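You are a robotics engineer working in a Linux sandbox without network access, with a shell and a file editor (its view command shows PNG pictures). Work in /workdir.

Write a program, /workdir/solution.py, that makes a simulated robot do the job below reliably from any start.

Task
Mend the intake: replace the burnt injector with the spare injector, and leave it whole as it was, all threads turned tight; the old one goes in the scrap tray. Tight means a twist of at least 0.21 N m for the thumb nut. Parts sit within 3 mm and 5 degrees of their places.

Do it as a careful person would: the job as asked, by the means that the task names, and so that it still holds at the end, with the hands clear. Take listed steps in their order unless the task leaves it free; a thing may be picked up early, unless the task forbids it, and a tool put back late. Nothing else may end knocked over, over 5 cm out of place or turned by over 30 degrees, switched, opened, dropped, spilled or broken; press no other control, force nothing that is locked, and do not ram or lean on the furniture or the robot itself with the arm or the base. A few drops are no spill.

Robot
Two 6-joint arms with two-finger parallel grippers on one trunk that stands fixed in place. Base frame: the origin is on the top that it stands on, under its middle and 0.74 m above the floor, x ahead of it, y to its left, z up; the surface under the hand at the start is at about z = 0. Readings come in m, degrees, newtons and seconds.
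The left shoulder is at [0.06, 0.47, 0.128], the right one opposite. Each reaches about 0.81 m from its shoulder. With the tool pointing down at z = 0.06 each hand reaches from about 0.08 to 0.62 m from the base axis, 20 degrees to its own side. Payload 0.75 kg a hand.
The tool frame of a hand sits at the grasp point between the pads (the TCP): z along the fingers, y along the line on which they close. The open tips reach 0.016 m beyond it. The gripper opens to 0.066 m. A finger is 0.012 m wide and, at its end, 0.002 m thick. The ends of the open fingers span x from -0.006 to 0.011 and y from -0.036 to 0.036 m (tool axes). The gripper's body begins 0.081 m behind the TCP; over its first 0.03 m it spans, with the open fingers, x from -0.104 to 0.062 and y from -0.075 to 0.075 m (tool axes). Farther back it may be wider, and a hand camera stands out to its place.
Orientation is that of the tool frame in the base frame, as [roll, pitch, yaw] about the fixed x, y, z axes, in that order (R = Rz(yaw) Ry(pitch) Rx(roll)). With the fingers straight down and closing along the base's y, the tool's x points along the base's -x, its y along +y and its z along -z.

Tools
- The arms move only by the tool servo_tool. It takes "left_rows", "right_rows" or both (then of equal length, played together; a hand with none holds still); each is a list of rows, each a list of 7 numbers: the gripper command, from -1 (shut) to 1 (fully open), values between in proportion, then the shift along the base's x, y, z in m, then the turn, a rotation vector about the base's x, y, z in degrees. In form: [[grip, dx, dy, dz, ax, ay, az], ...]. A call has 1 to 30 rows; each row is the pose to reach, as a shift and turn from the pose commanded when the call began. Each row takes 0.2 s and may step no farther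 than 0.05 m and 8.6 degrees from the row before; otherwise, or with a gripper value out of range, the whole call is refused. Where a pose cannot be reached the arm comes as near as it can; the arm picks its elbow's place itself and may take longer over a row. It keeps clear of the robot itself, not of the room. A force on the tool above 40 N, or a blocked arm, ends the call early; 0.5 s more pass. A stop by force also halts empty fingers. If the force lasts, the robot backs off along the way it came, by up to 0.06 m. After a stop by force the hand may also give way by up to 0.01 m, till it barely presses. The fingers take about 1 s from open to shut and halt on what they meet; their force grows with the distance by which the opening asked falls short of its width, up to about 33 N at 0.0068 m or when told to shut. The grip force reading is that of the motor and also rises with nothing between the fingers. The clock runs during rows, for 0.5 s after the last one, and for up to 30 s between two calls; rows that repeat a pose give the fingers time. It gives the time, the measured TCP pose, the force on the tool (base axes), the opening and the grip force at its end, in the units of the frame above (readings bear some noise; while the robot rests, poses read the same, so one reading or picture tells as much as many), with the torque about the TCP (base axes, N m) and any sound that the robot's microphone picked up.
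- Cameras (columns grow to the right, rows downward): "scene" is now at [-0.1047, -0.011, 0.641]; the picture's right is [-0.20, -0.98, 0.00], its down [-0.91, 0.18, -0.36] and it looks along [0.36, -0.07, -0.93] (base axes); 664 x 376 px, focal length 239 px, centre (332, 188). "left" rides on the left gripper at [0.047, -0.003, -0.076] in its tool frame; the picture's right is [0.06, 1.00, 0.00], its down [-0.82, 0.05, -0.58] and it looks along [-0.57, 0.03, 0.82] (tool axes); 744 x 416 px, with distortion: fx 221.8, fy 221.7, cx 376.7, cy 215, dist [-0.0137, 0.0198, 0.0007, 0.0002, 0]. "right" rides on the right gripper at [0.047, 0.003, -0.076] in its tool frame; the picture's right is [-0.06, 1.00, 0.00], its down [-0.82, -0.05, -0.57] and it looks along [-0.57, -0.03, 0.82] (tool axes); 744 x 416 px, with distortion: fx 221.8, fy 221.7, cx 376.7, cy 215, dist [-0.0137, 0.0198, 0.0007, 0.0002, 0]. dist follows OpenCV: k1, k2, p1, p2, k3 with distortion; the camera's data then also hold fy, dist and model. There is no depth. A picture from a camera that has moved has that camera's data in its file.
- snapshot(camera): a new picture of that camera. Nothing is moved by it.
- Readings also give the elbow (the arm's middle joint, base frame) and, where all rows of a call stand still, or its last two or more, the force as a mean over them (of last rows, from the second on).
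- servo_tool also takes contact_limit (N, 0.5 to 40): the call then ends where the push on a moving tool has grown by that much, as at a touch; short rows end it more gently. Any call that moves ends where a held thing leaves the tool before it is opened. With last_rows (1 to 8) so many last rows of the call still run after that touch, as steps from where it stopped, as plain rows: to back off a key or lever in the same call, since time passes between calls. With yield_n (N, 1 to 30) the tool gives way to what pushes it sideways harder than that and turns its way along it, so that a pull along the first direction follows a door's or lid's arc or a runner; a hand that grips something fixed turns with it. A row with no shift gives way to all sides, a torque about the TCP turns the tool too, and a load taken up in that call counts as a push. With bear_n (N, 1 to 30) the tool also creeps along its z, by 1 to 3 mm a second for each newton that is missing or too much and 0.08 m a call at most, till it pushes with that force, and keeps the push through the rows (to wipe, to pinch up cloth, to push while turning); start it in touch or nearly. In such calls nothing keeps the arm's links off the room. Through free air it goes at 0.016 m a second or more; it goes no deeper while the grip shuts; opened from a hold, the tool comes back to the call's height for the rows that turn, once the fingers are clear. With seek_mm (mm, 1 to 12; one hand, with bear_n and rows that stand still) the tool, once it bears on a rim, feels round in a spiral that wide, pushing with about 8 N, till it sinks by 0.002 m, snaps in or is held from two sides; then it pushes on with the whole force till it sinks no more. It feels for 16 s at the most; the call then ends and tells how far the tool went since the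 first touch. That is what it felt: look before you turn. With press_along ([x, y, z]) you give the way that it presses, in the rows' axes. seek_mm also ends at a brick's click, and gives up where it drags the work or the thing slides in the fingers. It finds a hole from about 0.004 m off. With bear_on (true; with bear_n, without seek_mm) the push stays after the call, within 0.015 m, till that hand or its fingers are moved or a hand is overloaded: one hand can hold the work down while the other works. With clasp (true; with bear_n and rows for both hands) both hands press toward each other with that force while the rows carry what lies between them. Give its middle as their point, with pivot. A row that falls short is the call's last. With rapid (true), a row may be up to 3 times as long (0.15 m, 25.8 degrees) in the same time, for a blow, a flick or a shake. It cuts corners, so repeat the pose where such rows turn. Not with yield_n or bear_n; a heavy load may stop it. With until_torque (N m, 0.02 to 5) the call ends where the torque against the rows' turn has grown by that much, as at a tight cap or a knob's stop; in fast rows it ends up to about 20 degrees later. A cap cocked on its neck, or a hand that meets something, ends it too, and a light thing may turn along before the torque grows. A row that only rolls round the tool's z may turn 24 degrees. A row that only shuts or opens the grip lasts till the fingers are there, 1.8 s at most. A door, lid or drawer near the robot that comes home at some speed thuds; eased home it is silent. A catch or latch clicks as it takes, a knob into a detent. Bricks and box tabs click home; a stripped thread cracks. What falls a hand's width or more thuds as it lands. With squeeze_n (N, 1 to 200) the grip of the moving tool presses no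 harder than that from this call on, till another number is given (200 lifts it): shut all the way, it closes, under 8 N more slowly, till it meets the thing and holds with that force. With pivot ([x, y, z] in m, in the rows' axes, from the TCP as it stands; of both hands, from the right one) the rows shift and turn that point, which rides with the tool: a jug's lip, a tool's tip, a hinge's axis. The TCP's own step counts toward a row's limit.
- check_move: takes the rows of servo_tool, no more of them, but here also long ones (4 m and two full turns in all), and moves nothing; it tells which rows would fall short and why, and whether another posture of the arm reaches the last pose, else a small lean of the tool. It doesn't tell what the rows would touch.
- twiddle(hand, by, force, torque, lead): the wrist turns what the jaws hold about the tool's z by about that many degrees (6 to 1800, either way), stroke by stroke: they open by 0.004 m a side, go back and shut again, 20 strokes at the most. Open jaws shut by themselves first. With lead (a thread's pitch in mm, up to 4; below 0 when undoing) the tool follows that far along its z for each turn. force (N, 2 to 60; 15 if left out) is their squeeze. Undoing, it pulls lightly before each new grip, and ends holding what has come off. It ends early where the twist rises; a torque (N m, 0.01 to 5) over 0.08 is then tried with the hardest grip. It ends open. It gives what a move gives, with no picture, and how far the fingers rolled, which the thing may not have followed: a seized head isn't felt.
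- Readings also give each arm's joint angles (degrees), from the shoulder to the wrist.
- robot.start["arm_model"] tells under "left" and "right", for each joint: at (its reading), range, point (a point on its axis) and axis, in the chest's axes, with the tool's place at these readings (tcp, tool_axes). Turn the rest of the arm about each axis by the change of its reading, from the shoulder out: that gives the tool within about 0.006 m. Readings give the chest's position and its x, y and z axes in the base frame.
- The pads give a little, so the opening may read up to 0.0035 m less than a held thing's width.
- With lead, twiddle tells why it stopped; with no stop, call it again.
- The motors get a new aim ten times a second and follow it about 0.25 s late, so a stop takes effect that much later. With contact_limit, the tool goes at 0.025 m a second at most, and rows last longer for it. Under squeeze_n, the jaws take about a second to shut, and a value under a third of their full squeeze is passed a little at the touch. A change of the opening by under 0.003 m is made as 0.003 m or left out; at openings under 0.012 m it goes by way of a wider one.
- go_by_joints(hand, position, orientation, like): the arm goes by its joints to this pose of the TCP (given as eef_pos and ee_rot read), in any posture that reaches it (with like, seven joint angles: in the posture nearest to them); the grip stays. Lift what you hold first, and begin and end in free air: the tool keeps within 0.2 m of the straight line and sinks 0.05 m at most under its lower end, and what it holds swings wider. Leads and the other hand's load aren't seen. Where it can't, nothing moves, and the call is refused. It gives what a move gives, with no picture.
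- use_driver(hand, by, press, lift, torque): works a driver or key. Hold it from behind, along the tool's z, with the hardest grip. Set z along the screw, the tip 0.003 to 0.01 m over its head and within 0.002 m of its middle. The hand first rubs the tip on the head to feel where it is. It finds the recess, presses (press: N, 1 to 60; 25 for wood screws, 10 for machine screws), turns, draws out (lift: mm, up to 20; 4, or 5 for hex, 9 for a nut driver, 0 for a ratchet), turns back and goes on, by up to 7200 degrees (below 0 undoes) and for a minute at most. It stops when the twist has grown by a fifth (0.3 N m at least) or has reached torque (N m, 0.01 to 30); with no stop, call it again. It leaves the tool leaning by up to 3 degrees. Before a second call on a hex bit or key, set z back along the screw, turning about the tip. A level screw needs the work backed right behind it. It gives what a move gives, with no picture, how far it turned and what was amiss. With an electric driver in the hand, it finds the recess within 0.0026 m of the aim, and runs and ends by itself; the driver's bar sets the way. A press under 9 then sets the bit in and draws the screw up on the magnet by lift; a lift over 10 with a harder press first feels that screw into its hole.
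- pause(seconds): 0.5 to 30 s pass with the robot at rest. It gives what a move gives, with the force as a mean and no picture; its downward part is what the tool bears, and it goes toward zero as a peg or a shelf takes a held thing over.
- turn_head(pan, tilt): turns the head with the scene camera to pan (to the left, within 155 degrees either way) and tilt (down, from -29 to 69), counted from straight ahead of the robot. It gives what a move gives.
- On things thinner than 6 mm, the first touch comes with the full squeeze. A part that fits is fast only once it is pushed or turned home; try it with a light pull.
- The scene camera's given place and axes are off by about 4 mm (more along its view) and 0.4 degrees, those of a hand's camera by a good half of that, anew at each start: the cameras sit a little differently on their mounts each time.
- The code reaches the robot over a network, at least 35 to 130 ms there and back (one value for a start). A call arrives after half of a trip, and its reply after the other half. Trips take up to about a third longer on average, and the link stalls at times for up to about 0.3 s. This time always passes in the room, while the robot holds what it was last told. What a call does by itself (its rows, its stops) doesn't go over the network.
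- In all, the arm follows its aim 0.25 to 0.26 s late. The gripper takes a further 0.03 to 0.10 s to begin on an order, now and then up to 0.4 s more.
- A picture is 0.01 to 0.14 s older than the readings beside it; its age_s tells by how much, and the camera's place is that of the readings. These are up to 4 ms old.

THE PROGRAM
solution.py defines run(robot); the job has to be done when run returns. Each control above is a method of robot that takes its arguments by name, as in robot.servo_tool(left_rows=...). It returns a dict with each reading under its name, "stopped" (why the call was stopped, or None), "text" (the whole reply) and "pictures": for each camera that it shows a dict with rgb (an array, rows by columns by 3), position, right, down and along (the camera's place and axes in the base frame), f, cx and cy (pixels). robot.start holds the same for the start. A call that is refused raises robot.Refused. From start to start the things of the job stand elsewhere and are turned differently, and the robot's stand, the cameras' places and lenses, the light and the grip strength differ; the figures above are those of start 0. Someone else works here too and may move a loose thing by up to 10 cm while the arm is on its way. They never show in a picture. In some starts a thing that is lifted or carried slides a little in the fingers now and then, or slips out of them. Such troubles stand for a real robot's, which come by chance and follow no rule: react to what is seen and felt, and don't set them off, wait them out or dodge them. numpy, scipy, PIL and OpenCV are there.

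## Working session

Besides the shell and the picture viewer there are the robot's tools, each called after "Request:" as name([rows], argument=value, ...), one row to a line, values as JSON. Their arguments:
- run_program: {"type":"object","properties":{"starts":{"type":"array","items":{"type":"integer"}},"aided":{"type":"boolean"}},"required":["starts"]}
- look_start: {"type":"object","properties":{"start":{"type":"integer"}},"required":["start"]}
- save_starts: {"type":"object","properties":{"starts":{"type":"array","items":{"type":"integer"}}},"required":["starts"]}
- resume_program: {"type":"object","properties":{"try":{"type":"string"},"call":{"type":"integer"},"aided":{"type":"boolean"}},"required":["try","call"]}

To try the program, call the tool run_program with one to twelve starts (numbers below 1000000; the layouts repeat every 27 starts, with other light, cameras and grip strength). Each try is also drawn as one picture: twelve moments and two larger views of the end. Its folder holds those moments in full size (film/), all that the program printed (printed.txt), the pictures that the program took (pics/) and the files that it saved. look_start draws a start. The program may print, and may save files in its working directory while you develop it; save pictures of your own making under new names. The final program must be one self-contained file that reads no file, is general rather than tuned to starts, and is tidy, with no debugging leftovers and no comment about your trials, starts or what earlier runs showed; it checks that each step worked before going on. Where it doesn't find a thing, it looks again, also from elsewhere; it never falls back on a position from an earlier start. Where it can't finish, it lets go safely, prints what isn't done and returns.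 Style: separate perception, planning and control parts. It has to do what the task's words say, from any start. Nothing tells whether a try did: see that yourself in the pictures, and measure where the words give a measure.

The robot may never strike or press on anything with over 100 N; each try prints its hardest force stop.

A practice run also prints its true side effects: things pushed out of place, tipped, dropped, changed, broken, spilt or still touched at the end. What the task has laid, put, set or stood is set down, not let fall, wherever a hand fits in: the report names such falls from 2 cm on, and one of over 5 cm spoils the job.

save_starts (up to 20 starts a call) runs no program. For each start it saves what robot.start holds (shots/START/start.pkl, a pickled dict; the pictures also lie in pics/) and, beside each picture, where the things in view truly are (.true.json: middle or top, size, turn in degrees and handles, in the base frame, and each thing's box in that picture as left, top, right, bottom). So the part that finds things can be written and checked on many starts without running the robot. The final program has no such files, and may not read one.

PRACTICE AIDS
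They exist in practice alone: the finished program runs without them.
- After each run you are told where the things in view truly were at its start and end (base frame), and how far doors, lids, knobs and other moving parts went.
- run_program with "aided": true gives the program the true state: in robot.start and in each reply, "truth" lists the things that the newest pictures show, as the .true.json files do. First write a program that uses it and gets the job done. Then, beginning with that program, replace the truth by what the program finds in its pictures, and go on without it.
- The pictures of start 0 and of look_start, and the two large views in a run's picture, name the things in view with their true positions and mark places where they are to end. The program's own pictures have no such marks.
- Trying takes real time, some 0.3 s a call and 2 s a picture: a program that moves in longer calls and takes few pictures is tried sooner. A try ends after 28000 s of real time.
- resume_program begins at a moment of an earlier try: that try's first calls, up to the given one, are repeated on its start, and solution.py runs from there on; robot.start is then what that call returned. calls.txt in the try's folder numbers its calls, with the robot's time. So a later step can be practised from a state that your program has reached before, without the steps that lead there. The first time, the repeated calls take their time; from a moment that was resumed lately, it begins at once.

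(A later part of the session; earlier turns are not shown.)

```bash
cd /workdir/dev; cat src/30_views.py src/35_find.py src/36_hand.py
```

```text
# ======================================================================================
# Perception, part 2: pictures, and fitting shapes to their edges
# ======================================================================================

PIXEL_ORIGIN = 0.5
EDGE_WEIGHT = 0.4
LEAST_MERIT, PLAIN_MERIT = 0.34, 0.6
SHADOW, SHADOW_RANGE = 0.5, 0.14


@dataclass
class Edges:
    """Visible edge points, with the change of colour expected across each, in light and in shadow."""
    points: np.ndarray
    normals: np.ndarray
    changes: np.ndarray

    def pick(self, chosen):
        return Edges(self.points[chosen], self.normals[chosen], self.changes[chosen])


@dataclass
class Match:
    """The motion that lays bodies onto their picture, and how much of their outline agrees."""
    motion: np.ndarray
    share: float
    count: int
    amounts: np.ndarray
    information: np.ndarray

    @property
    def merit(self):
        """The share, less for a match that rests on few edges or lies far from what was expected."""
        return self.share * min(1.0, self.count / 45) - 0.008 * self.amounts @ self.amounts


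class View:
    """One picture with its lens, the believed pose of its camera, and the hand's own bodies in it."""

    def __init__(self, picture):
        self.rgb = np.asarray(picture["rgb"])
        axes = np.column_stack([picture["right"], picture["down"], picture["along"]])
        self.frame = pose(picture["position"], Rotation.from_matrix(axes).as_matrix())
        self.focal = np.array([picture["f"], picture.get("fy", picture["f"])], float)
        self.centre = np.array([picture["cx"], picture["cy"]], float) - PIXEL_ORIGIN
        self.lens = np.array(picture.get("dist", np.zeros(5)), float)
        self.size = np.array(self.rgb.shape[1::-1])
        self.own = []
        self._blurred = {}

    @property
    def eye(self):
        return self.frame[:3, 3]

    def _distort(self, flat):
        k1, k2, p1, p2, k3 = self.lens
        x, y = flat[..., 0], flat[..., 1]
        r2 = np.minimum(x * x + y * y, 5.0)
        gain = 1 + r2 * (k1 + r2 * (k2 + r2 * k3))
        return np.stack([x * gain + 2 * p1 * x * y + p2 * (r2 + 2 * x * x),
                         y * gain + 2 * p2 * x * y + p1 * (r2 + 2 * y * y)], -1)

    def project(self, points):
        local = (np.asarray(points, float) - self.eye) @ self.frame[:3, :3]
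        flat = np.clip(local[..., :2] / np.maximum(local[..., 2:], 1e-4), -9, 9)
        return self._distort(flat) * self.focal + self.centre

    def rays(self, pixels):
        seen = (np.asarray(pixels, float) - self.centre) / self.focal
        flat = seen.copy()
        for _ in range(8):
            flat += 0.8 * (seen - self._distort(flat))
        return unit(np.concatenate([flat, np.ones_like(flat[..., :1])], -1)) @ self.frame[:3, :3].T

    def on_level(self, pixels, height):
        """Where the rays of some pixels meet a level plane."""
        rays = self.rays(pixels)
        return self.eye + rays * (height - self.eye[2]) / np.minimum(rays[..., 2:], -1e-3)

    def inside(self, pixels, margin=2):
        return np.all((pixels >= margin) & (pixels <= self.size - 1 - margin), axis=-1)

    def colours(self, pixels, blur):
        if blur not in self._blurred:
            self._blurred[blur] = cv2.GaussianBlur(self.rgb.astype(np.float32), (0, 0), blur)
        grid = np.asarray(pixels, np.float32).reshape(len(pixels), -1, 2)
        found = cv2.remap(self._blurred[blur], grid, None, cv2.INTER_LINEAR,
                          borderMode=cv2.BORDER_REPLICATE)
        return found.reshape(*np.shape(pixels)[:-1], 3)

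    def trace(self, bodies, pixels):
        """Distance and expected colour at some pixels, with the bench behind the bodies."""
        rays = self.rays(pixels)
        depth, colour = cast(bodies, self.eye, rays)
        missed = np.isinf(depth)
        depth[missed], colour[missed] = -self.eye[2] / np.minimum(rays[missed, 2], -1e-3), BENCH_BLUE
        return depth, colour

    def edges(self, bodies, others=(), least_contrast=18.0):
        """The edges of the bodies that should show, given the other bodies round them."""
        points, tangents, source = [], [], []
        for number, body in enumerate(bodies):
            eye = apply(inverse(body.frame), self.eye)
            for index, shape in enumerate(body.shapes):
                p, t = shape.outline(eye)
                points.append(apply(body.frame, p))
                tangents.append(t @ body.frame[:3, :3].T)
                source.append(np.tile([number, index], (len(p), 1)))
        points, tangents, source = np.vstack(points), np.vstack(tangents), np.vstack(source)
        pixels = self.project(points)
        along = unit(self.project(points + 1e-4 * tangents) - pixels)
        _, spaced = np.unique(np.column_stack([np.round(pixels / 1.5), source]), axis=0, return_index=True)
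        keep = spaced[self.inside(pixels[spaced], 3)]
        points, pixels, normals = points[keep], pixels[keep], along[keep, ::-1] * [1, -1]
        steps = np.array([-1.3, -0.15, 0.15, 1.3])[:, None, None]
        depth, colour = self.trace([*bodies, *others], (pixels + steps * normals).reshape(-1, 2))
        depth, colour = depth.reshape(4, -1), colour.reshape(4, -1, 3)
        distance = np.linalg.norm(points - self.eye, axis=1)
        exposed = depth[1:3].max(0) > distance - 0.6 * MM
        exposed &= np.abs(depth[1:3] - distance).min(0) < 0.025 * distance
        sharp = np.linalg.norm(colour[2] - colour[1], axis=1) > 0.7 * least_contrast
        plain = np.linalg.norm(colour[3] - colour[0], axis=1) > least_contrast
        plain &= np.sum((colour[3] - colour[0]) * (colour[2] - colour[1]), axis=1) > 0
        shaded = colour * np.where((depth < distance + 6 * MM) & (distance < SHADOW_RANGE), SHADOW, 1.0)[..., None]
        changes = unit(np.stack([colour[3] - colour[0], shaded[3] - shaded[0]], axis=1))
        return Edges(points, normals, changes).pick(exposed & sharp & plain)

    def strength(self, edges, pixels, blur):
        """How much the picture looks like each expected edge at the pixels (edges, places, 2)."""
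        step = max(0.8, blur) * edges.normals[:, None]
        change = self.colours(pixels + step, blur) - self.colours(pixels - step, blur)
        agreeing = (change @ edges.changes.transpose(0, 2, 1)).max(2)
        return np.maximum(agreeing, 0) ** 2 / (np.linalg.norm(change, axis=2) + 1e-6)

    def offsets(self, edges, pixels, reach):
        """For each edge, the way along its normal to the best match and the trust in that match."""
        steps = np.arange(-reach - 0.5, reach + 0.75, 0.5)
        profile = self.strength(edges, pixels[:, None] + steps[:, None] * edges.normals[:, None], 0.7)
        peaks = (profile[:, 1:-1] >= profile[:, :-2]) & (profile[:, 1:-1] > profile[:, 2:])
        worth = peaks * np.sqrt(profile[:, 1:-1]) * np.exp(-0.5 * (steps[1:-1] / reach) ** 2)
        best, rows = worth.argmax(1) + 1, np.arange(len(pixels))
        before, top, after = (profile[rows, best + k] for k in (-1, 0, 1))
        fine = np.clip(0.25 * (after - before) / np.maximum(2 * top - before - after, 1e-6), -0.5, 0.5)
        trust = np.clip((top - 3.0) / 14.0, 0, 1) * (worth.max(1) > 0) * self.inside(pixels)
        return steps[best] + fine, trust


def freedom(pivot, shifts=(), turns=()):
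    """Small motions of one standard deviation each: shifts, and turns about the pivot."""
    rows = [np.r_[shift, 0, 0, 0] for shift in shifts]
    rows += [np.r_[np.cross(pivot, np.radians(turn)), np.radians(turn)] for turn in turns]
    return np.array(rows)


def motion_of(twist, pivot):
    """The finite motion for a twist, exact for turns about the pivot."""
    turn = turn_about(pivot, np.degrees(twist[3:]))
    return shifted(turn, twist[:3] + np.cross(twist[3:], pivot))


def rough_guesses(view, edges, free, pivot, keep):
    """The most promising amounts of the free motions, from a randomised search."""
    random = np.random.default_rng(1)
    edges = edges.pick(random.permutation(len(edges.points))[:220])
    guesses = np.zeros((1, len(free)))
    for spread, blur, survivors in ((1.2, 3.0, 40), (0.4, 2.0, 25), (0.15, 1.2, 12)):
        parents = guesses[random.integers(len(guesses), size=1300)]
        guesses = np.vstack([guesses, parents + spread * random.normal(size=parents.shape)])
        twists = guesses @ free
        turns = Rotation.from_rotvec(twists[:, 3:]).as_matrix()
        moved = np.einsum("gij,nj->ngi", turns, edges.points - pivot) + pivot
        moved += twists[:, :3] + np.cross(twists[:, 3:], pivot)
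        score = np.tanh(view.strength(edges, view.project(moved), blur) / 22.0).mean(0)
        guesses = guesses[np.argsort(0.002 * np.sum(guesses ** 2, 1) - score)[:survivors]]
    chosen = [guesses[0]]
    for guess in guesses[1:]:
        if len(chosen) < keep and min(norm(guess - other) for other in chosen) > 0.8:
            chosen.append(guess)
    return chosen


def refine(view, bodies, others, free, pivot, amounts, reaches=(5.0, 3.0, 2.0)):
    """Robust least squares on the distances between expected and seen edges."""
    information = np.eye(len(free))
    for reach in reaches:
        start = motion_of(amounts @ free, pivot)
        edges = view.edges([body.moved(start) for body in bodies], others)
        if len(edges.points) < 8:
            return Match(start, 0.0, 0, amounts, information)
        home = apply(inverse(start), edges.points)
        for _ in range(3):
            points = apply(motion_of(amounts @ free, pivot), home)
            pixels = view.project(points)
            wanted, trust = view.offsets(edges, pixels, reach)
            speeds = free[None, :, :3] + np.cross(free[None, :, 3:], points[:, None])
            slopes = (view.project(points[:, None] + 1e-3 * speeds) - pixels[:, None]) / 1e-3
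            slopes = np.einsum("nkc,nc->nk", slopes, edges.normals)
            step = np.zeros(len(free))
            for _ in range(4):
                weights = EDGE_WEIGHT * trust / (1 + ((wanted - slopes @ step) / (0.25 * reach)) ** 2)
                information = slopes.T @ (weights[:, None] * slopes) + np.eye(len(free))
                step = np.linalg.solve(information, slopes.T @ (weights * wanted) - amounts)
            amounts = amounts + step
    share = np.mean(trust * np.exp(-0.5 * ((wanted - slopes @ step) / 0.8) ** 2))
    return Match(motion_of(amounts @ free, pivot), float(share), len(trust), amounts, information)


def fit(view, bodies, others, pivot, free, search=True):
    """Move the bodies together, within the given freedom, onto their edges in the picture."""
    guesses = [np.zeros(len(free))]
    if search:
        edges = view.edges(bodies, others)
        if len(edges.points) >= 8:
            guesses += rough_guesses(view, edges, free, pivot, 2)
    return max((refine(view, bodies, others, free, pivot, guess) for guess in guesses),
               key=lambda match: match.share)


# ======================================================================================
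# Perception, part 3: finding things by their colours
# ======================================================================================

def tone(colour):
    """The logarithm of brightness, and two axes of hue."""
    red, green, blue = np.moveaxis(np.asarray(colour, float), -1, 0)
    light = (red + green + blue) / 3 + 12
    return np.stack([np.log(light), (red - green) / light, (blue - (red + green) / 2) / light], -1)


def likeness(seen, expected, spread=0.11):
    """1 where two tones agree; a hue may be paler or deeper more easily than it may be another."""
    error, depth = seen - expected, np.linalg.norm(expected[..., 1:], axis=-1)
    along = np.sum(error[..., 1:] * unit(expected[..., 1:]), -1)
    across = np.sum(error[..., 1:] ** 2, -1) - along ** 2
    return np.exp(-0.5 * ((error[..., 0] / 0.55) ** 2 + (along / (spread + 0.3 * depth)) ** 2
                          + across / (spread + 0.14 * depth) ** 2))


class Region:
    """The convex outline of some points on the bench."""

    def __init__(self, points):
        self.sides = ConvexHull(np.asarray(points)[:, :2]).equations

    def depth(self, points):
        """How far inside the outline points lie."""
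        return -(np.asarray(points)[..., :2] @ self.sides[:, :2].T + self.sides[:, 2]).max(-1)


@dataclass
class Sighting:
    """A thing's pose, with how well its colours and its edges bear that out."""
    frame: np.ndarray
    evidence: float
    merit: float

    @property
    def sure(self):
        return self.evidence > 0 and self.merit > LEAST_MERIT

    def worth(self):
        return self.evidence * self.merit ** 2


class Finder:
    """Weighs the colours of one picture, given the bodies that are known already."""

    def __init__(self, view, known):
        self.view, self.known = view, known
        self.grid = np.stack(np.meshgrid(*map(np.arange, view.size)), -1).astype(float)
        self.rays = view.rays(self.grid)
        self.tones = tone(cv2.GaussianBlur(view.rgb, (0, 0), 0.6))
        bench = tone(BENCH_BLUE)
        bluish = (self.tones[..., 2] > 0.25) & (self.tones[..., 1] < -0.2)
        if bluish.mean() > 0.02:
            usual = np.median(self.tones[bluish], axis=0)
            self.tones -= (usual - bench) * [0.8, 0.2, 0.2]
            bench = bench + (usual - bench) * [0.2, 0.8, 0.8]
        self.bench = likeness(self.tones, bench, 0.02)
        depth, colour = cast(known, view.eye, self.rays.reshape(-1, 3))
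        self.depth = depth.reshape(self.bench.shape)
        explained = likeness(self.tones, tone(colour).reshape(self.tones.shape)) * np.isfinite(self.depth)
        self.background = np.maximum(np.maximum(self.bench, explained), 0.15)
        self.counts = np.ones(self.bench.shape, bool)

    def bench_places(self):
        """Points of the robot's own bench that show bare."""
        places = self.view.on_level(self.grid, 0.0)
        near = (np.abs(places[..., 0] - 0.1) < 0.7) & (np.abs(places[..., 1]) < 0.62)
        blue = cv2.morphologyEx(np.uint8((self.bench > 0.2) & near), cv2.MORPH_OPEN, np.ones((9, 9)))
        return places[::2, ::2][blue[::2, ::2] > 0]

    def unclaimed(self, points):
        """Whether each of some points is in view with nothing unknown on it."""
        pixels = self.view.project(points)
        columns, rows = np.clip(np.round(pixels), 0, self.view.size - 1).astype(int).T
        return self.view.inside(pixels) & ((self.bench > 0.1) | np.isfinite(self.depth))[rows, columns]

    def keep_to(self, region):
        """Leave out the pixels whose rays end beyond a region of the bench."""
        self.counts = region.depth(self.view.on_level(self.grid, 0.0)) > 0

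    def evidence(self, body):
        """The log odds of the body against what else would show there."""
        pixels = self.view.project(body.corners)
        low = np.clip(pixels.min(0), 0, self.view.size).astype(int)
        high = np.clip(pixels.max(0) + 2, 0, self.view.size).astype(int)
        stride = max(1, int(np.sqrt(np.prod(high - low) / 900)))
        window = np.s_[low[1]:high[1]:stride, low[0]:high[0]:stride]
        depth, colour = cast([body], self.view.eye, self.rays[window].reshape(-1, 3))
        shown = (depth < self.depth[window].ravel()) & self.counts[window].ravel()
        if not shown.any():
            return 0.0
        expected = tone(colour[shown])
        alike = likeness(self.tones[window].reshape(-1, 3)[shown], expected)
        odds = np.log((0.15 + alike) / (0.15 + self.background[window].ravel()[shown]))
        weights = 0.3 + np.minimum(np.linalg.norm(expected[:, 1:], axis=1), 1.0)
        return float(odds @ weights * stride ** 2)

    def blobs(self, colour, region):
        """The middles of the unexplained patches of a colour over a region, the largest first."""
        hidden = self.view.eye[2] + np.nan_to_num(self.depth, posinf=9.0) * self.rays[..., 2] > 0.05
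        mask = (likeness(self.tones, tone(0.9 * np.array(colour))) > 1.3 * self.background) & self.counts & ~hidden
        mask &= region.depth(self.view.on_level(self.grid, 0.0)) > -0.05
        mask = cv2.morphologyEx(np.uint8(mask), cv2.MORPH_OPEN, np.ones((3, 3)))
        _, labels, stats, _ = cv2.connectedComponentsWithStats(mask)
        weights = cv2.distanceTransform(mask, cv2.DIST_L2, 3) ** 2
        return np.reshape([np.average(self.grid[labels == k], axis=0, weights=weights[labels == k])
                           for k in 1 + np.argsort(-stats[1:, cv2.CC_STAT_AREA])[:20]], (-1, 2))


class Search:
    """Looks for one thing over a region of the bench in some pictures at once; the last of them leads."""

    def __init__(self, thing, finders, region):
        self.thing, self.finders, self.region = thing, finders, region
        self.view, self.known = finders[-1].view, finders[-1].known
        self.blobs = [finders[-1].blobs(colour, region) for _, colour in thing.telltales]
        self.size = thing.shapes[0].extent

    def body(self, frame):
        return Body(self.thing.shapes, frame)

    def evidence(self, frame):
        return sum(finder.evidence(self.body(frame)) for finder in self.finders)

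    def restings(self, rest, ground):
        """Poses that put a telltale of the thing, resting one way, on a blob of its colour."""
        for (point, _), blobs in zip(self.thing.telltales, self.blobs):
            height = apply(rest, point)[2]
            for blob in blobs[self.region.depth(self.view.on_level(blobs, height)) > 0][:7]:
                place = self.view.on_level(blob, height + ground(self.view.on_level(blob, height)))
                for yaw in yaws(20):
                    yield shifted(yaw @ rest, place - apply(yaw @ rest, point))

    def lodgings(self):
        """Poses, any way up, that put the first telltale on a blob of its colour, close to a known body."""
        point, options = self.thing.telltales[0][0], []
        for blob, height in itertools.product(self.blobs[0][:3], np.arange(0.01, 0.17, 0.01)):
            place = self.view.on_level(blob, height)
            if 0 < min(body.distance(place[None])[0] for body in self.known) < 0.03:
                options.append(pose(place - point))
        for option in sorted(options, key=self.evidence, reverse=True)[:3]:
            for turn in Rotation.random(250, random_state=3).as_rotvec(degrees=True):
                yield turn_about(apply(option, point), turn) @ option

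    def spun(self, frame, flip):
        """A pose flipped by an angle, and spun about the thing's own axis to where its colours fit best."""
        middle = pose(self.thing.shapes[0].middle)
        flipped = frame @ middle @ pose(axes=rotation(flip * X))
        return max((flipped @ yaw @ inverse(middle) for yaw in yaws(10)), key=self.evidence)

    def shortlist(self, frames, count):
        """So many poses that differ from each other, the likeliest by their colours."""
        chosen = []
        for frame in sorted(frames, key=self.evidence, reverse=True):
            if len(chosen) < count and all(norm(frame[:3, 3] - other[:3, 3]) > max(0.02, self.size)
                                           or self.thing.angle(frame, other) > 50 for other in chosen):
                chosen.append(frame)
        return chosen

    def climb(self, frame, axes):
        """Shift and turn a guess, along and about the chosen axes, while its evidence grows."""
        random, best = np.random.default_rng(2), self.evidence(frame)
        for scale in np.geomspace(1.0, 0.1, 24 * np.count_nonzero(axes)):
            shift, turn = scale * random.normal(size=(2, 3)) * axes
            trial = shifted(turn_about(self.body(frame).middle, 12 * turn) @ frame, 0.25 * self.size * shift)
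            evidence = self.evidence(trial)
            if evidence > best:
                frame, best = trial, evidence
        return frame

    def confirm(self, guess, resting):
        """Fit the thing's colours near a guess, and then its edges in each picture in turn."""
        frame, matches = self.climb(guess, [X + Y, Z] if resting else np.ones((2, 3))), []
        shift, turn = 2 * MM + 0.04 * self.size, min(10.0, 0.4 / self.size)
        rolls = [] if abs(frame[2, 2]) > 0.9 else [6 * frame[:3, 2], 4 * np.cross(Z, frame[:3, 2])]
        shifts, turns = shift * np.eye(3), turn * np.eye(3)
        if resting:
            shifts, turns = [shift * X, shift * Y, 0.5 * MM * Z], [turn * Z, *rolls]
        evidence = 0.0
        for finder in self.finders:
            body = self.body(frame)
            matches.append(fit(finder.view, [body], finder.known, body.middle, freedom(body.middle, shifts, turns)))
            frame = matches[-1].motion @ frame
            evidence += finder.evidence(self.body(frame))
        merit = np.average([match.merit for match in matches], weights=[match.count + 0.1 for match in matches])
        return Sighting(frame, evidence, merit)

    def best(self, guesses, resting):
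        sightings = [self.confirm(guess, resting) for guess in guesses]
        return max((sighting for sighting in sightings if sighting.sure
                    and self.region.depth(self.body(sighting.frame).middle) > 0), key=Sighting.worth, default=None)

    def run(self, ground, perches):
        """The best sighting on the ground, on one of some perches or, given several pictures, lodged; or None."""
        guesses, count = self.shortlist(perches, 2), max(2, 6 // len(self.thing.rests))
        for rest in self.thing.rests:
            guesses += self.shortlist(self.restings(rest, ground), count)
        found = self.best(guesses, resting=True)
        if len(self.finders) > 1 and (found is None or found.merit < PLAIN_MERIT):
            earlier = [] if self.thing.frame is None else [self.thing.frame]
            lodged = self.best(earlier + self.shortlist(self.lodgings(), 5), resting=False)
            if lodged:
                lodged = self.best([self.spun(lodged.frame, flip) for flip in (0, 180)], resting=False)
            if lodged and (found is None or lodged.worth() > 1.5 * found.worth()):
                return lodged
        return found


# ======================================================================================
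# Perception, part 4: where a hand truly is
# ======================================================================================

class HandEstimate:
    """A Kalman filter on what lies between an arm's readings and its true pose.

    Its state: six joint offsets (degrees), the arm's stand against the intake (x, y in mm and a
    turn), and a passing residue at the tool (shift in mm and turn) that fades as the arm moves.
    """

    LASTING = np.array([1.5, 1.2, 1.5, 3.0, 3.5, 2.0, 4.0, 4.0, 1.2])
    PASSING = np.array([1.2, 1.2, 1.2, 0.45, 0.45, 0.45])

    def __init__(self, linkage):
        self.linkage = linkage
        self.centre = np.zeros(3)
        self.state = np.zeros(15)
        self.covariance = np.diag(np.r_[self.LASTING, self.PASSING] ** 2)
        self.joints = None
        self.mount = None
        self.calibrated = False

    def stand(self, state):
        axes = about_z(state[8])
        return pose(self.centre - axes @ self.centre + np.r_[state[6:8], 0] * MM, axes)

    def tool(self, joints, state=None):
        state = self.state if state is None else state
        tool = self.stand(state) @ self.linkage.forward(joints + state[:6])[0]
        return pose(tool[:3, 3] + state[9:12] * MM, rotation(state[12:]) @ tool[:3, :3])

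    def joints_for(self, tools):
        """The joint readings at which the hand is truly at some poses; nan beyond reach."""
        tools = shifted(tools, -self.state[9:12] * MM)
        tools[..., :3, :3] = rotation(-self.state[12:]) @ tools[..., :3, :3]
        return self.linkage.solve(inverse(self.stand(self.state)) @ tools) - self.state[:6]

    def age(self, joints):
        """Let the residue fade by how far the arm has come since the last look."""
        moved = 99.0 if self.joints is None else norm((joints - self.joints) * [1, 1, 1, 1, 0.5, 0.2])
        kept = np.exp(-0.15 - moved / 25.0)
        fade = np.r_[np.ones(9), np.full(6, kept)]
        self.state, self.joints = self.state * fade, joints
        self.covariance = self.covariance * np.outer(fade, fade)
        self.covariance[9:, 9:] += np.diag((1 - kept ** 2) * self.PASSING ** 2)

    def spread(self, widen):
        """A root of the covariance, and for each of its columns how the room seems to move."""
        root = np.linalg.cholesky(self.covariance) * widen
        tool, rows = self.tool(self.joints), []
        for column in root.T:
            change = tool @ inverse(self.tool(self.joints, self.state + 0.01 * column))
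            rows.append(np.r_[change[:3, 3], np.radians(rotation_vector(change))] / 0.01)
        return root, np.array(rows)

    def measure_mount(self, view, read_pose, opening):
        """Find the camera's place on the hand from where the fingers show."""
        free = freedom(view.eye, 2 * MM * np.eye(3), 0.2 * np.eye(3))
        match = fit(view, finger_bodies(read_pose, opening), [], view.eye, free)
        self.mount = inverse(read_pose) @ inverse(match.motion) @ view.frame

    def place(self, view, opening, load):
        """Give a picture the believed pose of its camera, and the bodies that ride with it."""
        tool = self.tool(self.joints)
        view.frame = tool @ self.mount
        view.own = finger_bodies(tool, opening) + ([load.moved(tool)] if load else [])

    def observe(self, view, landmarks, others):
        """Correct the state by the landmarks in a placed picture; False if they don't show."""
        best = None
        for widen in (1.0, 2.5):
            root, free = self.spread(widen)
            match = fit(view, landmarks, others + view.own, view.eye, free)
            if match.count >= 50 and match.share > (best[1].share + 0.1 if best else LEAST_MERIT):
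                best = root, match
            if match.count < 50 or match.share > 0.45:
                break
        if best:
            root, match = best
            self.state = self.state + root @ match.amounts
            self.covariance = root @ np.linalg.inv(match.information) @ root.T + 1e-6 * np.eye(15)
            self.calibrated = True
        return best is not None
```

```bash
cd /workdir/dev; cat dbg.py mis.py rep.py ed.py; python3 rep.py 30 | head -120
```

```text
# ---- development harness (not part of the final program)
import pickle, time, functools, traceback
np.set_printoptions(suppress=True, linewidth=220, precision=1)
LOG = []; STATE = dict(t0=time.process_time(), m=None, truth={}, n=0, t=0.)
import builtins
_F = []
def _f():
    if not _F: _F.append(open('dbg.txt', 'w'))
    return _F[0]
def P(*a): builtins.print('[%3d %4.0f]' % (STATE['n'], STATE['t']), *a, file=_f(), flush=True)
def print(*a): builtins.print('[%d]' % STATE['n'], str(a[0])[:110]); P(*a)
def tr(name):
    t = STATE['truth'].get(name)
    return '' if t is None else 'TRUE %s y%s t%s' % (np.array(t.get('centre', t.get('top'))) * 1000, t['yaw'], t.get('tilt'))
def fr(f): return 'None' if f is None else '%s y%.1f t%.1f' % (f[:3, 3] * 1000, heading(f[:, 0]), angle_between(f[:3, 2], Z))
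def hook(cls, name):
    def deco(fn):
        old = getattr(cls, name); setattr(cls, name, lambda self, *a, **k: fn(old, self, *a, **k))
    return deco
LAST = []
_fit = fit
def fit(*a, **k):
    m = _fit(*a, **k); LAST.append(m); return m
def shares():
    s = ' '.join('%.2f/%d' % (m.share, m.count) for m in LAST); LAST.clear(); return s
def keep(view, tag):
    m = STATE['m']; sc = m.scene
    LOG.append(dict(tag='%d %s' % (STATE['n'], tag), rgb=view.rgb, frame=view.frame, focal=view.focal, centre=view.centre, lens=view.lens,
                    things={t.name: t.frame for t in [sc.intake, sc.tray, sc.leaflet, *sc.parts]}, truth=dict(STATE['truth']),
                    tool=m.arm and m.arm.tool, opening=m.arm and m.arm.opening, load=m.arm and m.arm.load and m.arm.load.frame))
@hook(HandEstimate, 'observe')
def _(old, self, view, *a):
    LAST.clear(); before = self.tool(self.joints); r = old(self, view, *a); s, t = difference(self.tool(self.joints), before)
    P('  look#%d' % len(LOG), shares(), r, s * 1000, t); return r
@hook(Explorer, 'look')
def _(old, self, *a, **k):
    v = old(self, *a, **k); keep(v, self.arm.hand); return v
@hook(Explorer, 'overview')
def _(old, self, pan):
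    v = old(self, pan); keep(v, 'head%d' % pan); return v
@hook(Scene, 'find')
def _(old, self, view, thing, *a):
    LAST.clear(); r = old(self, view, thing, *a); P('  find#%d' % (len(LOG) - 1), thing.name, round(r, 2), 'x%d' % len(view), fr(thing.frame), LAST.clear() or '', tr(thing.name.replace('scrap tray', 'intake scrap'))); return r
@hook(Scene, 'track')
def _(old, self, view, thing, *a):
    n = len(LAST); r = old(self, view, thing, *a); P('  track', thing.name, round(r, 2), fr(thing.frame), ' '.join('%.2f/%d' % (m.share, m.count) for m in LAST[n:]), tr(thing.name)); return r
@hook(Scene, 'track_in_hand')
def _(old, self, view, tool, load):
    LAST.clear(); b = load.frame; r = old(self, view, tool, load); s, t = difference(load.frame, b)
    name = next(p.name for p in self.parts if p.shapes is load.shapes)
    P('  inhand', r, shares(), s * 1000, t, fr(tool @ load.frame), tr(name)); return r
@hook(Planner, 'take')
def _(old, self, part, goals):
    t0 = time.process_time(); c = old(self, part, goals); g = c and c.grasp; T = c and c.spot.frame @ g.frame
    P('TRANSFER', part.name, g and (g.hand, 'lean %.0f' % lean(T), 'yaw %.0f' % heading(-T[:, 0]), round(g.width, 4), round(c.opening - g.width, 4), round(g.cost, 1)), '%.1fs' % (time.process_time() - t0)); return c
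@hook(Planner, 'leave')
def _(old, self, part, goals, held):
    t0 = time.process_time(); c = old(self, part, goals, held); s = c and c.spot
    P('SPOT', s and fr(s.frame), s and 'lean %.0f' % lean(s.frame @ held.frame), '' if s in goals else 'STOPOVER', 'TUMBLE' if s and s.tumbles_to is not None else '', '%.1fs' % (time.process_time() - t0)); return c
@hook(Planner, 'strokes')
def _(old, self):
    s = old(self); P('STROKES', s); return s
@hook(Arm, 'press_down')
def _(old, self, goal, *a):
    e0 = difference(self.tool, goal)[0] * 1000; r = old(self, goal, *a); P('  press', r, 'from', e0, 'to', difference(self.tool, goal)[0] * 1000, 'F', self.read('wrist_force')); return r
@hook(Arm, 'settle')
def _(old, self, goal, *a, **k):
    STATE['errs'] = [difference(self.tool, goal)[0] * 1000]; STATE['goal'] = goal; r = old(self, goal, *a, **k); P('  settle', *STATE['errs']); STATE['goal'] = None; return r
@hook(Arm, 'line')
def _(old, self, *a, **k):
    r = old(self, *a, **k)
    if STATE.get('goal') is not None: STATE['errs'].append(difference(self.tool, STATE['goal'])[0] * 1000)
    return r
@hook(Arm, 'shut')
def _(old, self, *a):
    r = old(self, *a); P('  shut', r, round(self.opening * 1000, 1), self.read('finger_force'), self.tool[:3, 3] * 1000); return r
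@hook(Mechanic, 'turn_nut')
def _(old, self, *a, **k):
    r = old(self, *a, **k); P('  turn', r, 'j7 %.0f rise %.1f' % (self.arm.joints[5], self.nut_rise() * 1000), 'F', self.arm.read('wrist_force'), 'Tz', self.arm.read('torque')[2], tr('thumb nut')); return r
@hook(Mechanic, 'nut_is_free')
def _(old, self):
    r = old(self); P('  free', r); return r
@hook(Mechanic, '__init__')
def _(old, self, robot):
    old(self, robot); STATE['m'] = self
class Spy:
    def __init__(self, robot): self._r = robot; self.start = robot.start; self.Refused = robot.Refused
    def __getattr__(self, name):
        f = getattr(self._r, name)
        def call(**k):
            if MISCHIEF: k = MISCHIEF(self, name, k) or k
            r = f(**k); STATE['n'] += 1; STATE['t'] = r.get('time_s', STATE['t'])
            for t in r.get('truth', []): STATE['truth'][t['name']] = t
            if r.get('stopped'): P('  STOP', r['stopped'][:90])
            extra = [l for l in r.get('text', '').split('\n') if 'sound' in l or 'heard' in l or 'short' in l]
            if extra: P('  TEXT', extra)
            return r
        return call
MISCHIEF = None
_run = run
def run(robot):
    try: _run(Spy(robot))
    except Exception: builtins.print(traceback.format_exc()[-700:]); P(traceback.format_exc())
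    finally:
        pickle.dump(LOG, open('log.pkl', 'wb')); P('cpu %.0f s, looks %d' % (time.process_time() - STATE['t0'], len(LOG)))

import random as _r, os as _os
_rng = _r.Random(_os.urandom(8))
MIS = dict(part=_rng.choice(MIS_PARTS), carry=_rng.choice([1, 2]), phase=_rng.choice(globals().get('MIS_PHASES', ['lift', 'travel', 'over'])), done=False, n=0, last=None, calls=0)
if 'injector' in MIS['part']: MIS['carry'] = 1
def MISCHIEF(spy, name, k):
    m = STATE['m']
    if MIS['done'] or name != 'servo_tool' or not (m and m.arm and m.arm.load): return
    if next(p.name for p in m.scene.parts if p.shapes is m.arm.load.shapes) != MIS['part']: return
    if m.arm.load is not MIS['last']: MIS['last'] = m.arm.load; MIS['n'] += 1; MIS['calls'] = 0
    MIS['calls'] += 1
    if MIS['n'] != MIS['carry'] or MIS['calls'] != dict(lift=1, travel=2, near=2, over=3)[MIS['phase']]: return
    MIS['done'] = True; key = m.arm.hand + '_rows'; rows = k[key]
    cut = 0 if MIS['phase'] == 'over' else _rng.randrange(len(rows) // 3, len(rows))
    if MIS['phase'] == 'near': cut = max(0, len(rows) - _rng.randint(2, 4)) if MIS['carry'] == 2 or 'spare' in MIS['part'] else min(len(rows) - 1, _rng.randint(1, 4))
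    print('DROP %s carry %d %s row %d/%d' % (MIS['part'], MIS['carry'], MIS['phase'], cut, len(rows)))
    new = rows[:cut + 1] + [[0.5] + rows[cut][1:]] * 3 + [[-1.0] + rows[cut][1:]] * 2
    spy._r.servo_tool(**{key: new[-30:]}) if len(new) <= 30 else None
    base = np.array(rows[cut][1:]); Rb = rotation(base[3:])
    return {key: [[-1.0, *(np.array(r[1:4]) - base[:3]).tolist(), *rotation_vector(rotation(r[4:]) @ Rb.T).tolist()] for r in rows[cut:]]} if len(new) <= 30 else None
import sys,glob,re
for r in sys.argv[1:]:
  for d in sorted(glob.glob('/workdir/runs/%s*'%r.zfill(3))):
    print('==',d.split('/')[-1]); T=open(d+'/dbg.txt').read().split('\n'); pr=[]
    for l in T:
        if re.search(r'Setback|Stopped|could not|Traceback|Error|File |TEXT',l) or ('STOP' in l and 'torque grew' not in l) or ('TRANSFER' in l and not re.search("'lean [0-2]'",l)) or 'DROP' in l: print('  ',l.rstrip()[:150])
        m=re.search(r'press (\w+) from \[(.*?)\] to \[(.*?)\]',l)
        if m: pr.append('%.0f>%.0f'%(float(m.group(2).split()[2]),float(m.group(3).split()[2])))
    turns=[l for l in T if '  turn ' in l][-2:]
    print('   press',' '.join(pr),'| tight',[re.sub(r'.*turn (\w+) j7 (\S+).*Tz (\S+) .*y(\S+) t.*',r'\1 j\2 T\3 y\4',l) for l in turns],T[-2][11:])
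def sub(f,a,b,n=1):
    f='/workdir/dev/src/'+f; s=open(f).read(); assert a in s,(f,a); open(f,'w').write(s.replace(a,b,n))
def cut(f,a,b,new):
    f='/workdir/dev/src/'+f; s=open(f).read(); i=s.index(a); j=s.index(b,i) if b else len(s); open(f,'w').write(s[:i]+new+s[j:])
== 030_start73
   [247  387] DROP thumb nut carry 2 near row 10/12
   [250  397] Setback while trying to fit the thumb nut: the part slipped out of the fingers.
   [260  428] TRANSFER thumb nut ('right', 'lean 43', 'yaw -18', 0.028, 0.007, 0.0) 2.2s
   [268  443]   TEXT ["right hand out of reach, approached as far as the arm can: row 3 (row 3: the arm would meet the robot's body; short by 0.008 m and
   [270  445]   TEXT ["right hand out of reach, approached as far as the arm can: row 1 (row 1: the arm would meet the robot's body; short by 0.013 m and
   [270  445] Setback while trying to fit the thumb nut: the arm fell short.
   [274  450]   TEXT ["right hand out of reach, approached as far as the arm can: row 1 (row 1: the arm would meet the robot's body; short by 0.029 m and
   [274  450] Setback while trying to fit the thumb nut: the arm fell short.
   [276  453]   TEXT ["right hand out of reach, approached as far as the arm can: row 1 (row 1: the arm would meet the robot's body; short by 0.029 m and
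   [276  453] Setback while trying to fit the thumb nut: the arm fell short.
   [278  455]   TEXT ["right hand out of reach, approached as far as the arm can: row 1 (row 1: the arm would meet the robot's body; short by 0.025 m and
   [278  455] Setback while trying to fit the thumb nut: the arm fell short.
   [286  478] TRANSFER thumb nut ('right', 'lean 43', 'yaw 162', 0.028, 0.007, 0.0) 3.9s
   [293  506]   TEXT ["right hand out of reach, approached as far as the arm can: row 3 (row 3: the arm would meet the robot's body; short by 0.01 m and 
   [295  508]   TEXT ["right hand out of reach, approached as far as the arm can: row 1 (row 1: the arm would meet the robot's body; short by 0.006 m and
   [295  508] Setback while trying to fit the thumb nut: the arm fell short.
   [296  508] TRANSFER thumb nut ('left', 'lean 43', 'yaw -11', 0.028, 0.007, 0.0) 5.7s
   [309  542]   TEXT ["left hand out of reach, approached as far as the arm can: row 4 (row 4: the arm would meet the robot's body; short by 0.008 m and 
   [311  544] Setback while trying to fit the thumb nut: the arm fell short.
   [323  579] TRANSFER thumb nut ('right', 'lean 43', 'yaw -19', 0.028, 0.007, 0.0) 2.4s
   [330  592]   TEXT ["right hand out of reach, approached as far as the arm can: row 3 (row 3: the arm would meet the robot's body; short by 0.008 m and
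   [332  595] Setback while trying to fit the thumb nut: the arm fell short.
   [342  620] TRANSFER thumb nut ('right', 'lean 43', 'yaw 163', 0.028, 0.007, 0.0) 4.9s
   [350  651]   TEXT ["right hand out of reach, approached as far as the arm can: row 3 (row 3: the arm would meet the robot's body; short by 0.006 m and
   [352  653] Setback while trying to fit the thumb nut: the arm fell short.
   [353  653] TRANSFER thumb nut ('right', 'lean 34', 'yaw 175', 0.015, 0.007, 3.0) 4.5s
   [359  670]   TEXT ["right hand out of reach, approached as far as the arm can: row 4 (row 4: the arm would meet the robot's body; short by 0.007 m and
   [361  673] Setback while trying to fit the thumb nut: the arm fell short.
   [361  673] Stopped: could not fit the thumb nut. Not done: turn the thumb nut on tight.
   press 5>-0 4>-0 5>2 26>-1 17>0 | tight ['False j159 T-0.07 y-12.0', 'False j159 T-0.11 y-53.0'] cpu 192 s, looks 75
== 030_start78
   [156  277] DROP spare injector carry 1 near row 7/10
   [159  286] Setback while trying to fit the spare injector: the part slipped out of the fingers.
   [175  315]   STOP stopped in row 8 (left hand): the held thing left the tool; the commanded pose is now the
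   [177  318] Setback while trying to fit the spare injector: the part slipped out of the fingers.
   [178  318] TRANSFER spare injector ('left', 'lean 3', 'yaw 26', 0.0116, 0.013, 3.0) 0.9s
   [190  335] SPOT [220.  120.    9.8] y135.0 t90.0 lean 0 STOPOVER  0.7s
   [201  346] TRANSFER spare injector ('right', 'lean 30', 'yaw 45', 0.0116, 0.013, 3.0) 0.7s
   [216  373] SPOT [ 260. -160.    0.] y45.0 t0.0 lean 60 STOPOVER  0.4s
   press 5>-0 4>0 3>-0 5>0 4>-0 27>-1 22>-1 10>3 | tight ['True j100 T-0.28 y-54.0', 'True j3 T-0.32 y-54.0'] cpu 123 s, looks 81
== 030_start79
   [111  194] DROP fuel cap carry 1 near row 2/13
   [114  206] Setback while trying to set the fuel cap aside: the part slipped out of the fingers.
   [177  314] TRANSFER fuel cap ('left', 'lean 15', 'yaw -78', 0.022, 0.013, 0.0) 3.8s
   [191  337] SPOT [ 20. 240.  26.] y-45.0 t155.0 lean 10 STOPOVER  3.0s
   [203  354] TRANSFER fuel cap ('left', 'lean 15', 'yaw -135', 0.022, 0.013, 0.0) 3.0s
   [213  373] SPOT [ 20. 240.  26.] y-45.0 t155.0 lean 10 STOPOVER  2.6s
   [223  385] TRANSFER fuel cap ('left', 'lean 56', 'yaw -81', 0.0086, 0.013, 3.0) 2.6s
   [234  403] SPOT [ 20.  240.   31.7] y-135.0 t45.0 lean 56 STOPOVER TUMBLE 3.2s
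   press 6>0 5>0 26>-1 4>-1 4>1 4>0 23>0 9>-0 | tight ['True j-98 T-0.13 y-53.0', 'True j-31 T-0.07 y-66.0'] cpu 136 s, looks 77
== 030_start80
   [110  196] DROP fuel cap carry 1 near row 4/13
   [113  207] Setback while trying to set the fuel cap aside: the part slipped out of the fingers.
   [182  360] TRANSFER fuel cap ('left', 'lean 15', 'yaw -88', 0.0086, 0.013, 3.0) 2.7s
   [192  379] SPOT [ 20.  200.    5.5] y45.0 t30.0 lean 45 STOPOVER TUMBLE 2.4s
   press 4>-0 4>-0 26>-2 5>2 22>-0 10>7 11>-0 | tight ['True j-108 T-0.09 y-58.0', 'True j-19 T-0.08 y-76.0'] cpu 145 s, looks 66
== 030_start81
   [191  317] DROP fuel cap carry 2 near row 17/19
   [194  328] Setback while trying to fit the fuel cap: the part slipped out of the fingers.
   [211  364] SPOT [220. 320.  11.] y180.0 t90.0 lean 0 STOPOVER  2.9s
   [225  382] TRANSFER fuel cap ('left', 'lean 16', 'yaw -89', 0.0086, 0.013, 3.0) 2.7s
   [236  399] SPOT [300.  400.    5.5] y0.0 t30.0 lean 45 STOPOVER TUMBLE 3.2s
   press 4>-1 5>1 4>0 26>-1 6>-1 5>-0 22>0 11>0 | tight ['True j-129 T-0.09 y-79.0', 'True j-31 T-0.16 y-97.0'] cpu 128 s, looks 76
== 030_start82
   [135  230] DROP burnt injector carry 1 near row 2/16
   [138  240] Setback while trying to put the burnt injector in the tray: the part slipped out of the fingers.
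   [139  240] TRANSFER burnt injector ('right', 'lean 7', 'yaw -170', 0.0116, 0.013, 3.0) 0.5s
   [153  264] Setback while trying to put the burnt injector in the tray: the fingers missed the burnt injector.
   [175  332] SPOT [ 380.  -200.     9.8] y45.0 t90.0 lean 0 STOPOVER  0.6s
   [199  357] SPOT [ 380.  -200.     9.8] y45.0 t90.0 lean 0 STOPOVER  0.7s
   [223  382] Setback while trying to put the burnt injector in the tray: the fingers missed the burnt injector.
   [224  382] TRANSFER burnt injector ('right', 'lean 9', 'yaw 135', 0.0156, 0.013, 3.0) 0.6s
   [235  399] SPOT [ 380.  -200.     9.8] y45.0 t90.0 lean 0 STOPOVER  0.7s
   [258  424] SPOT [ 380.  -200.     9.8] y45.0 t90.0 lean 1 STOPOVER  0.5s
   [279  447] SPOT [ 380.  -200.     9.8] y45.0 t90.0 lean 0 STOPOVER  0.5s
   [301  471] SPOT [ 380.  -200.     9.8] y45.0 t90.0 lean 0 STOPOVER  0.5s
   [323  496] SPOT [ 380.  -200.     9.8] y45.0 t90.0 lean 0 STOPOVER  0.7s
   [335  507] Stopped: could not put the burnt injector in the tray. Not done: put the burnt injector in the tray; fit the spare injector and the fuel ca
   press 5>-2 6>-1 5>-3 4>-2 5>-3 4>-4 4>-3 6>-3 6>-3 | tight ['False j159 T-0.07 y27.0', 'False j159 T-0.04 y-13.0'] cpu 138 s, looks 79
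== 030_start85
   [145  250] DROP burnt injector carry 1 near row 3/16
   [148  260] Setback while trying to put the burnt injector in the tray: the part slipped out of the fingers.
   [159  295] TRANSFER burnt injector None 0.8s
   [159  295] Setback while trying to put the burnt injector in the tray: no hand can take the burnt injector.
   [166  343] TRANSFER burnt injector None 0.9s
   [166  343] Setback while trying to put the burnt injector in the tray: no hand can take the burnt injector.
   [173  394] TRANSFER burnt injector None 1.0s
   [173  394] Setback while trying to put the burnt injector in the tray: no hand can take the burnt injector.
   [180  441] TRANSFER burnt injector None 0.8s
   [180  441] Setback while trying to put the burnt injector in the tray: no hand can take the burnt injector.
   [187  487] TRANSFER burnt injector None 0.8s
   [187  487] Setback while trying to put the burnt injector in the tray: no hand can take the burnt injector.
   [194  532] TRANSFER burnt injector None 1.1s
   [194  532] Setback while trying to put the burnt injector in the tray: no hand can take the burnt injector.
   [201  579] TRANSFER burnt injector None 0.9s
   [201  579] Setback while trying to put the burnt injector in the tray: no hand can take the burnt injector.
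   [208  629] TRANSFER burnt injector None 0.9s
   [208  629] Setback while trying to put the burnt injector in the tray: no hand can take the burnt injector.
   [215  680] TRANSFER burnt injector None 0.9s
   [215  680] Setback while trying to put the burnt injector in the tray: no hand can take the burnt injector.
   [215  680] Stopped: could not put the burnt injector in the tray. Not done: put the burnt injector in the tray; fit the spare injector and the fuel ca
   press 4>1 4>1 | tight ['False j159 T-0.07 y26.0', 'False j159 T-0.08 y-15.0'] cpu 338 s, looks 56
== 030_start86
   [126  216] TRANSFER burnt injector ('right', 'lean 30', 'yaw 61', 0.0116, 0.013, 3.0) 1.9s
   [137  234] SPOT [380.   0.   0.] y180.0 t0.0 lean 30 STOPOVER  0.6s
   [196  322] DROP spare injector carry 1 near row 7/9
   [199  330]   TEXT ['heard: thud']
   [199  330] Setback while trying to fit the spare injector: the part slipped out of the fingers.
   [208  354] TRANSFER spare injector None 0.6s
   [208  354] Setback while trying to fit the spare injector: no hand can take the spare injector.
   [215  398] TRANSFER spare injector None 0.4s
   [215  398] Setback while trying to fit the spare injector: no hand can take the spare injector.
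   [222  439] TRANSFER spare injector None 0.4s
   [222  439] Setback while trying to fit the spare injector: no hand can take the spare injector.
   [229  480] TRANSFER spare injector None 0.4s
   [229  480] Setback while trying to fit the spare injector: no hand can take the spare injector.
   [236  517] TRANSFER spare injector None 0.4s
   [236  517] Setback while trying to fit the spare injector: no hand can take the spare injector.
   [243  558] TRANSFER spare injector None 0.6s
```

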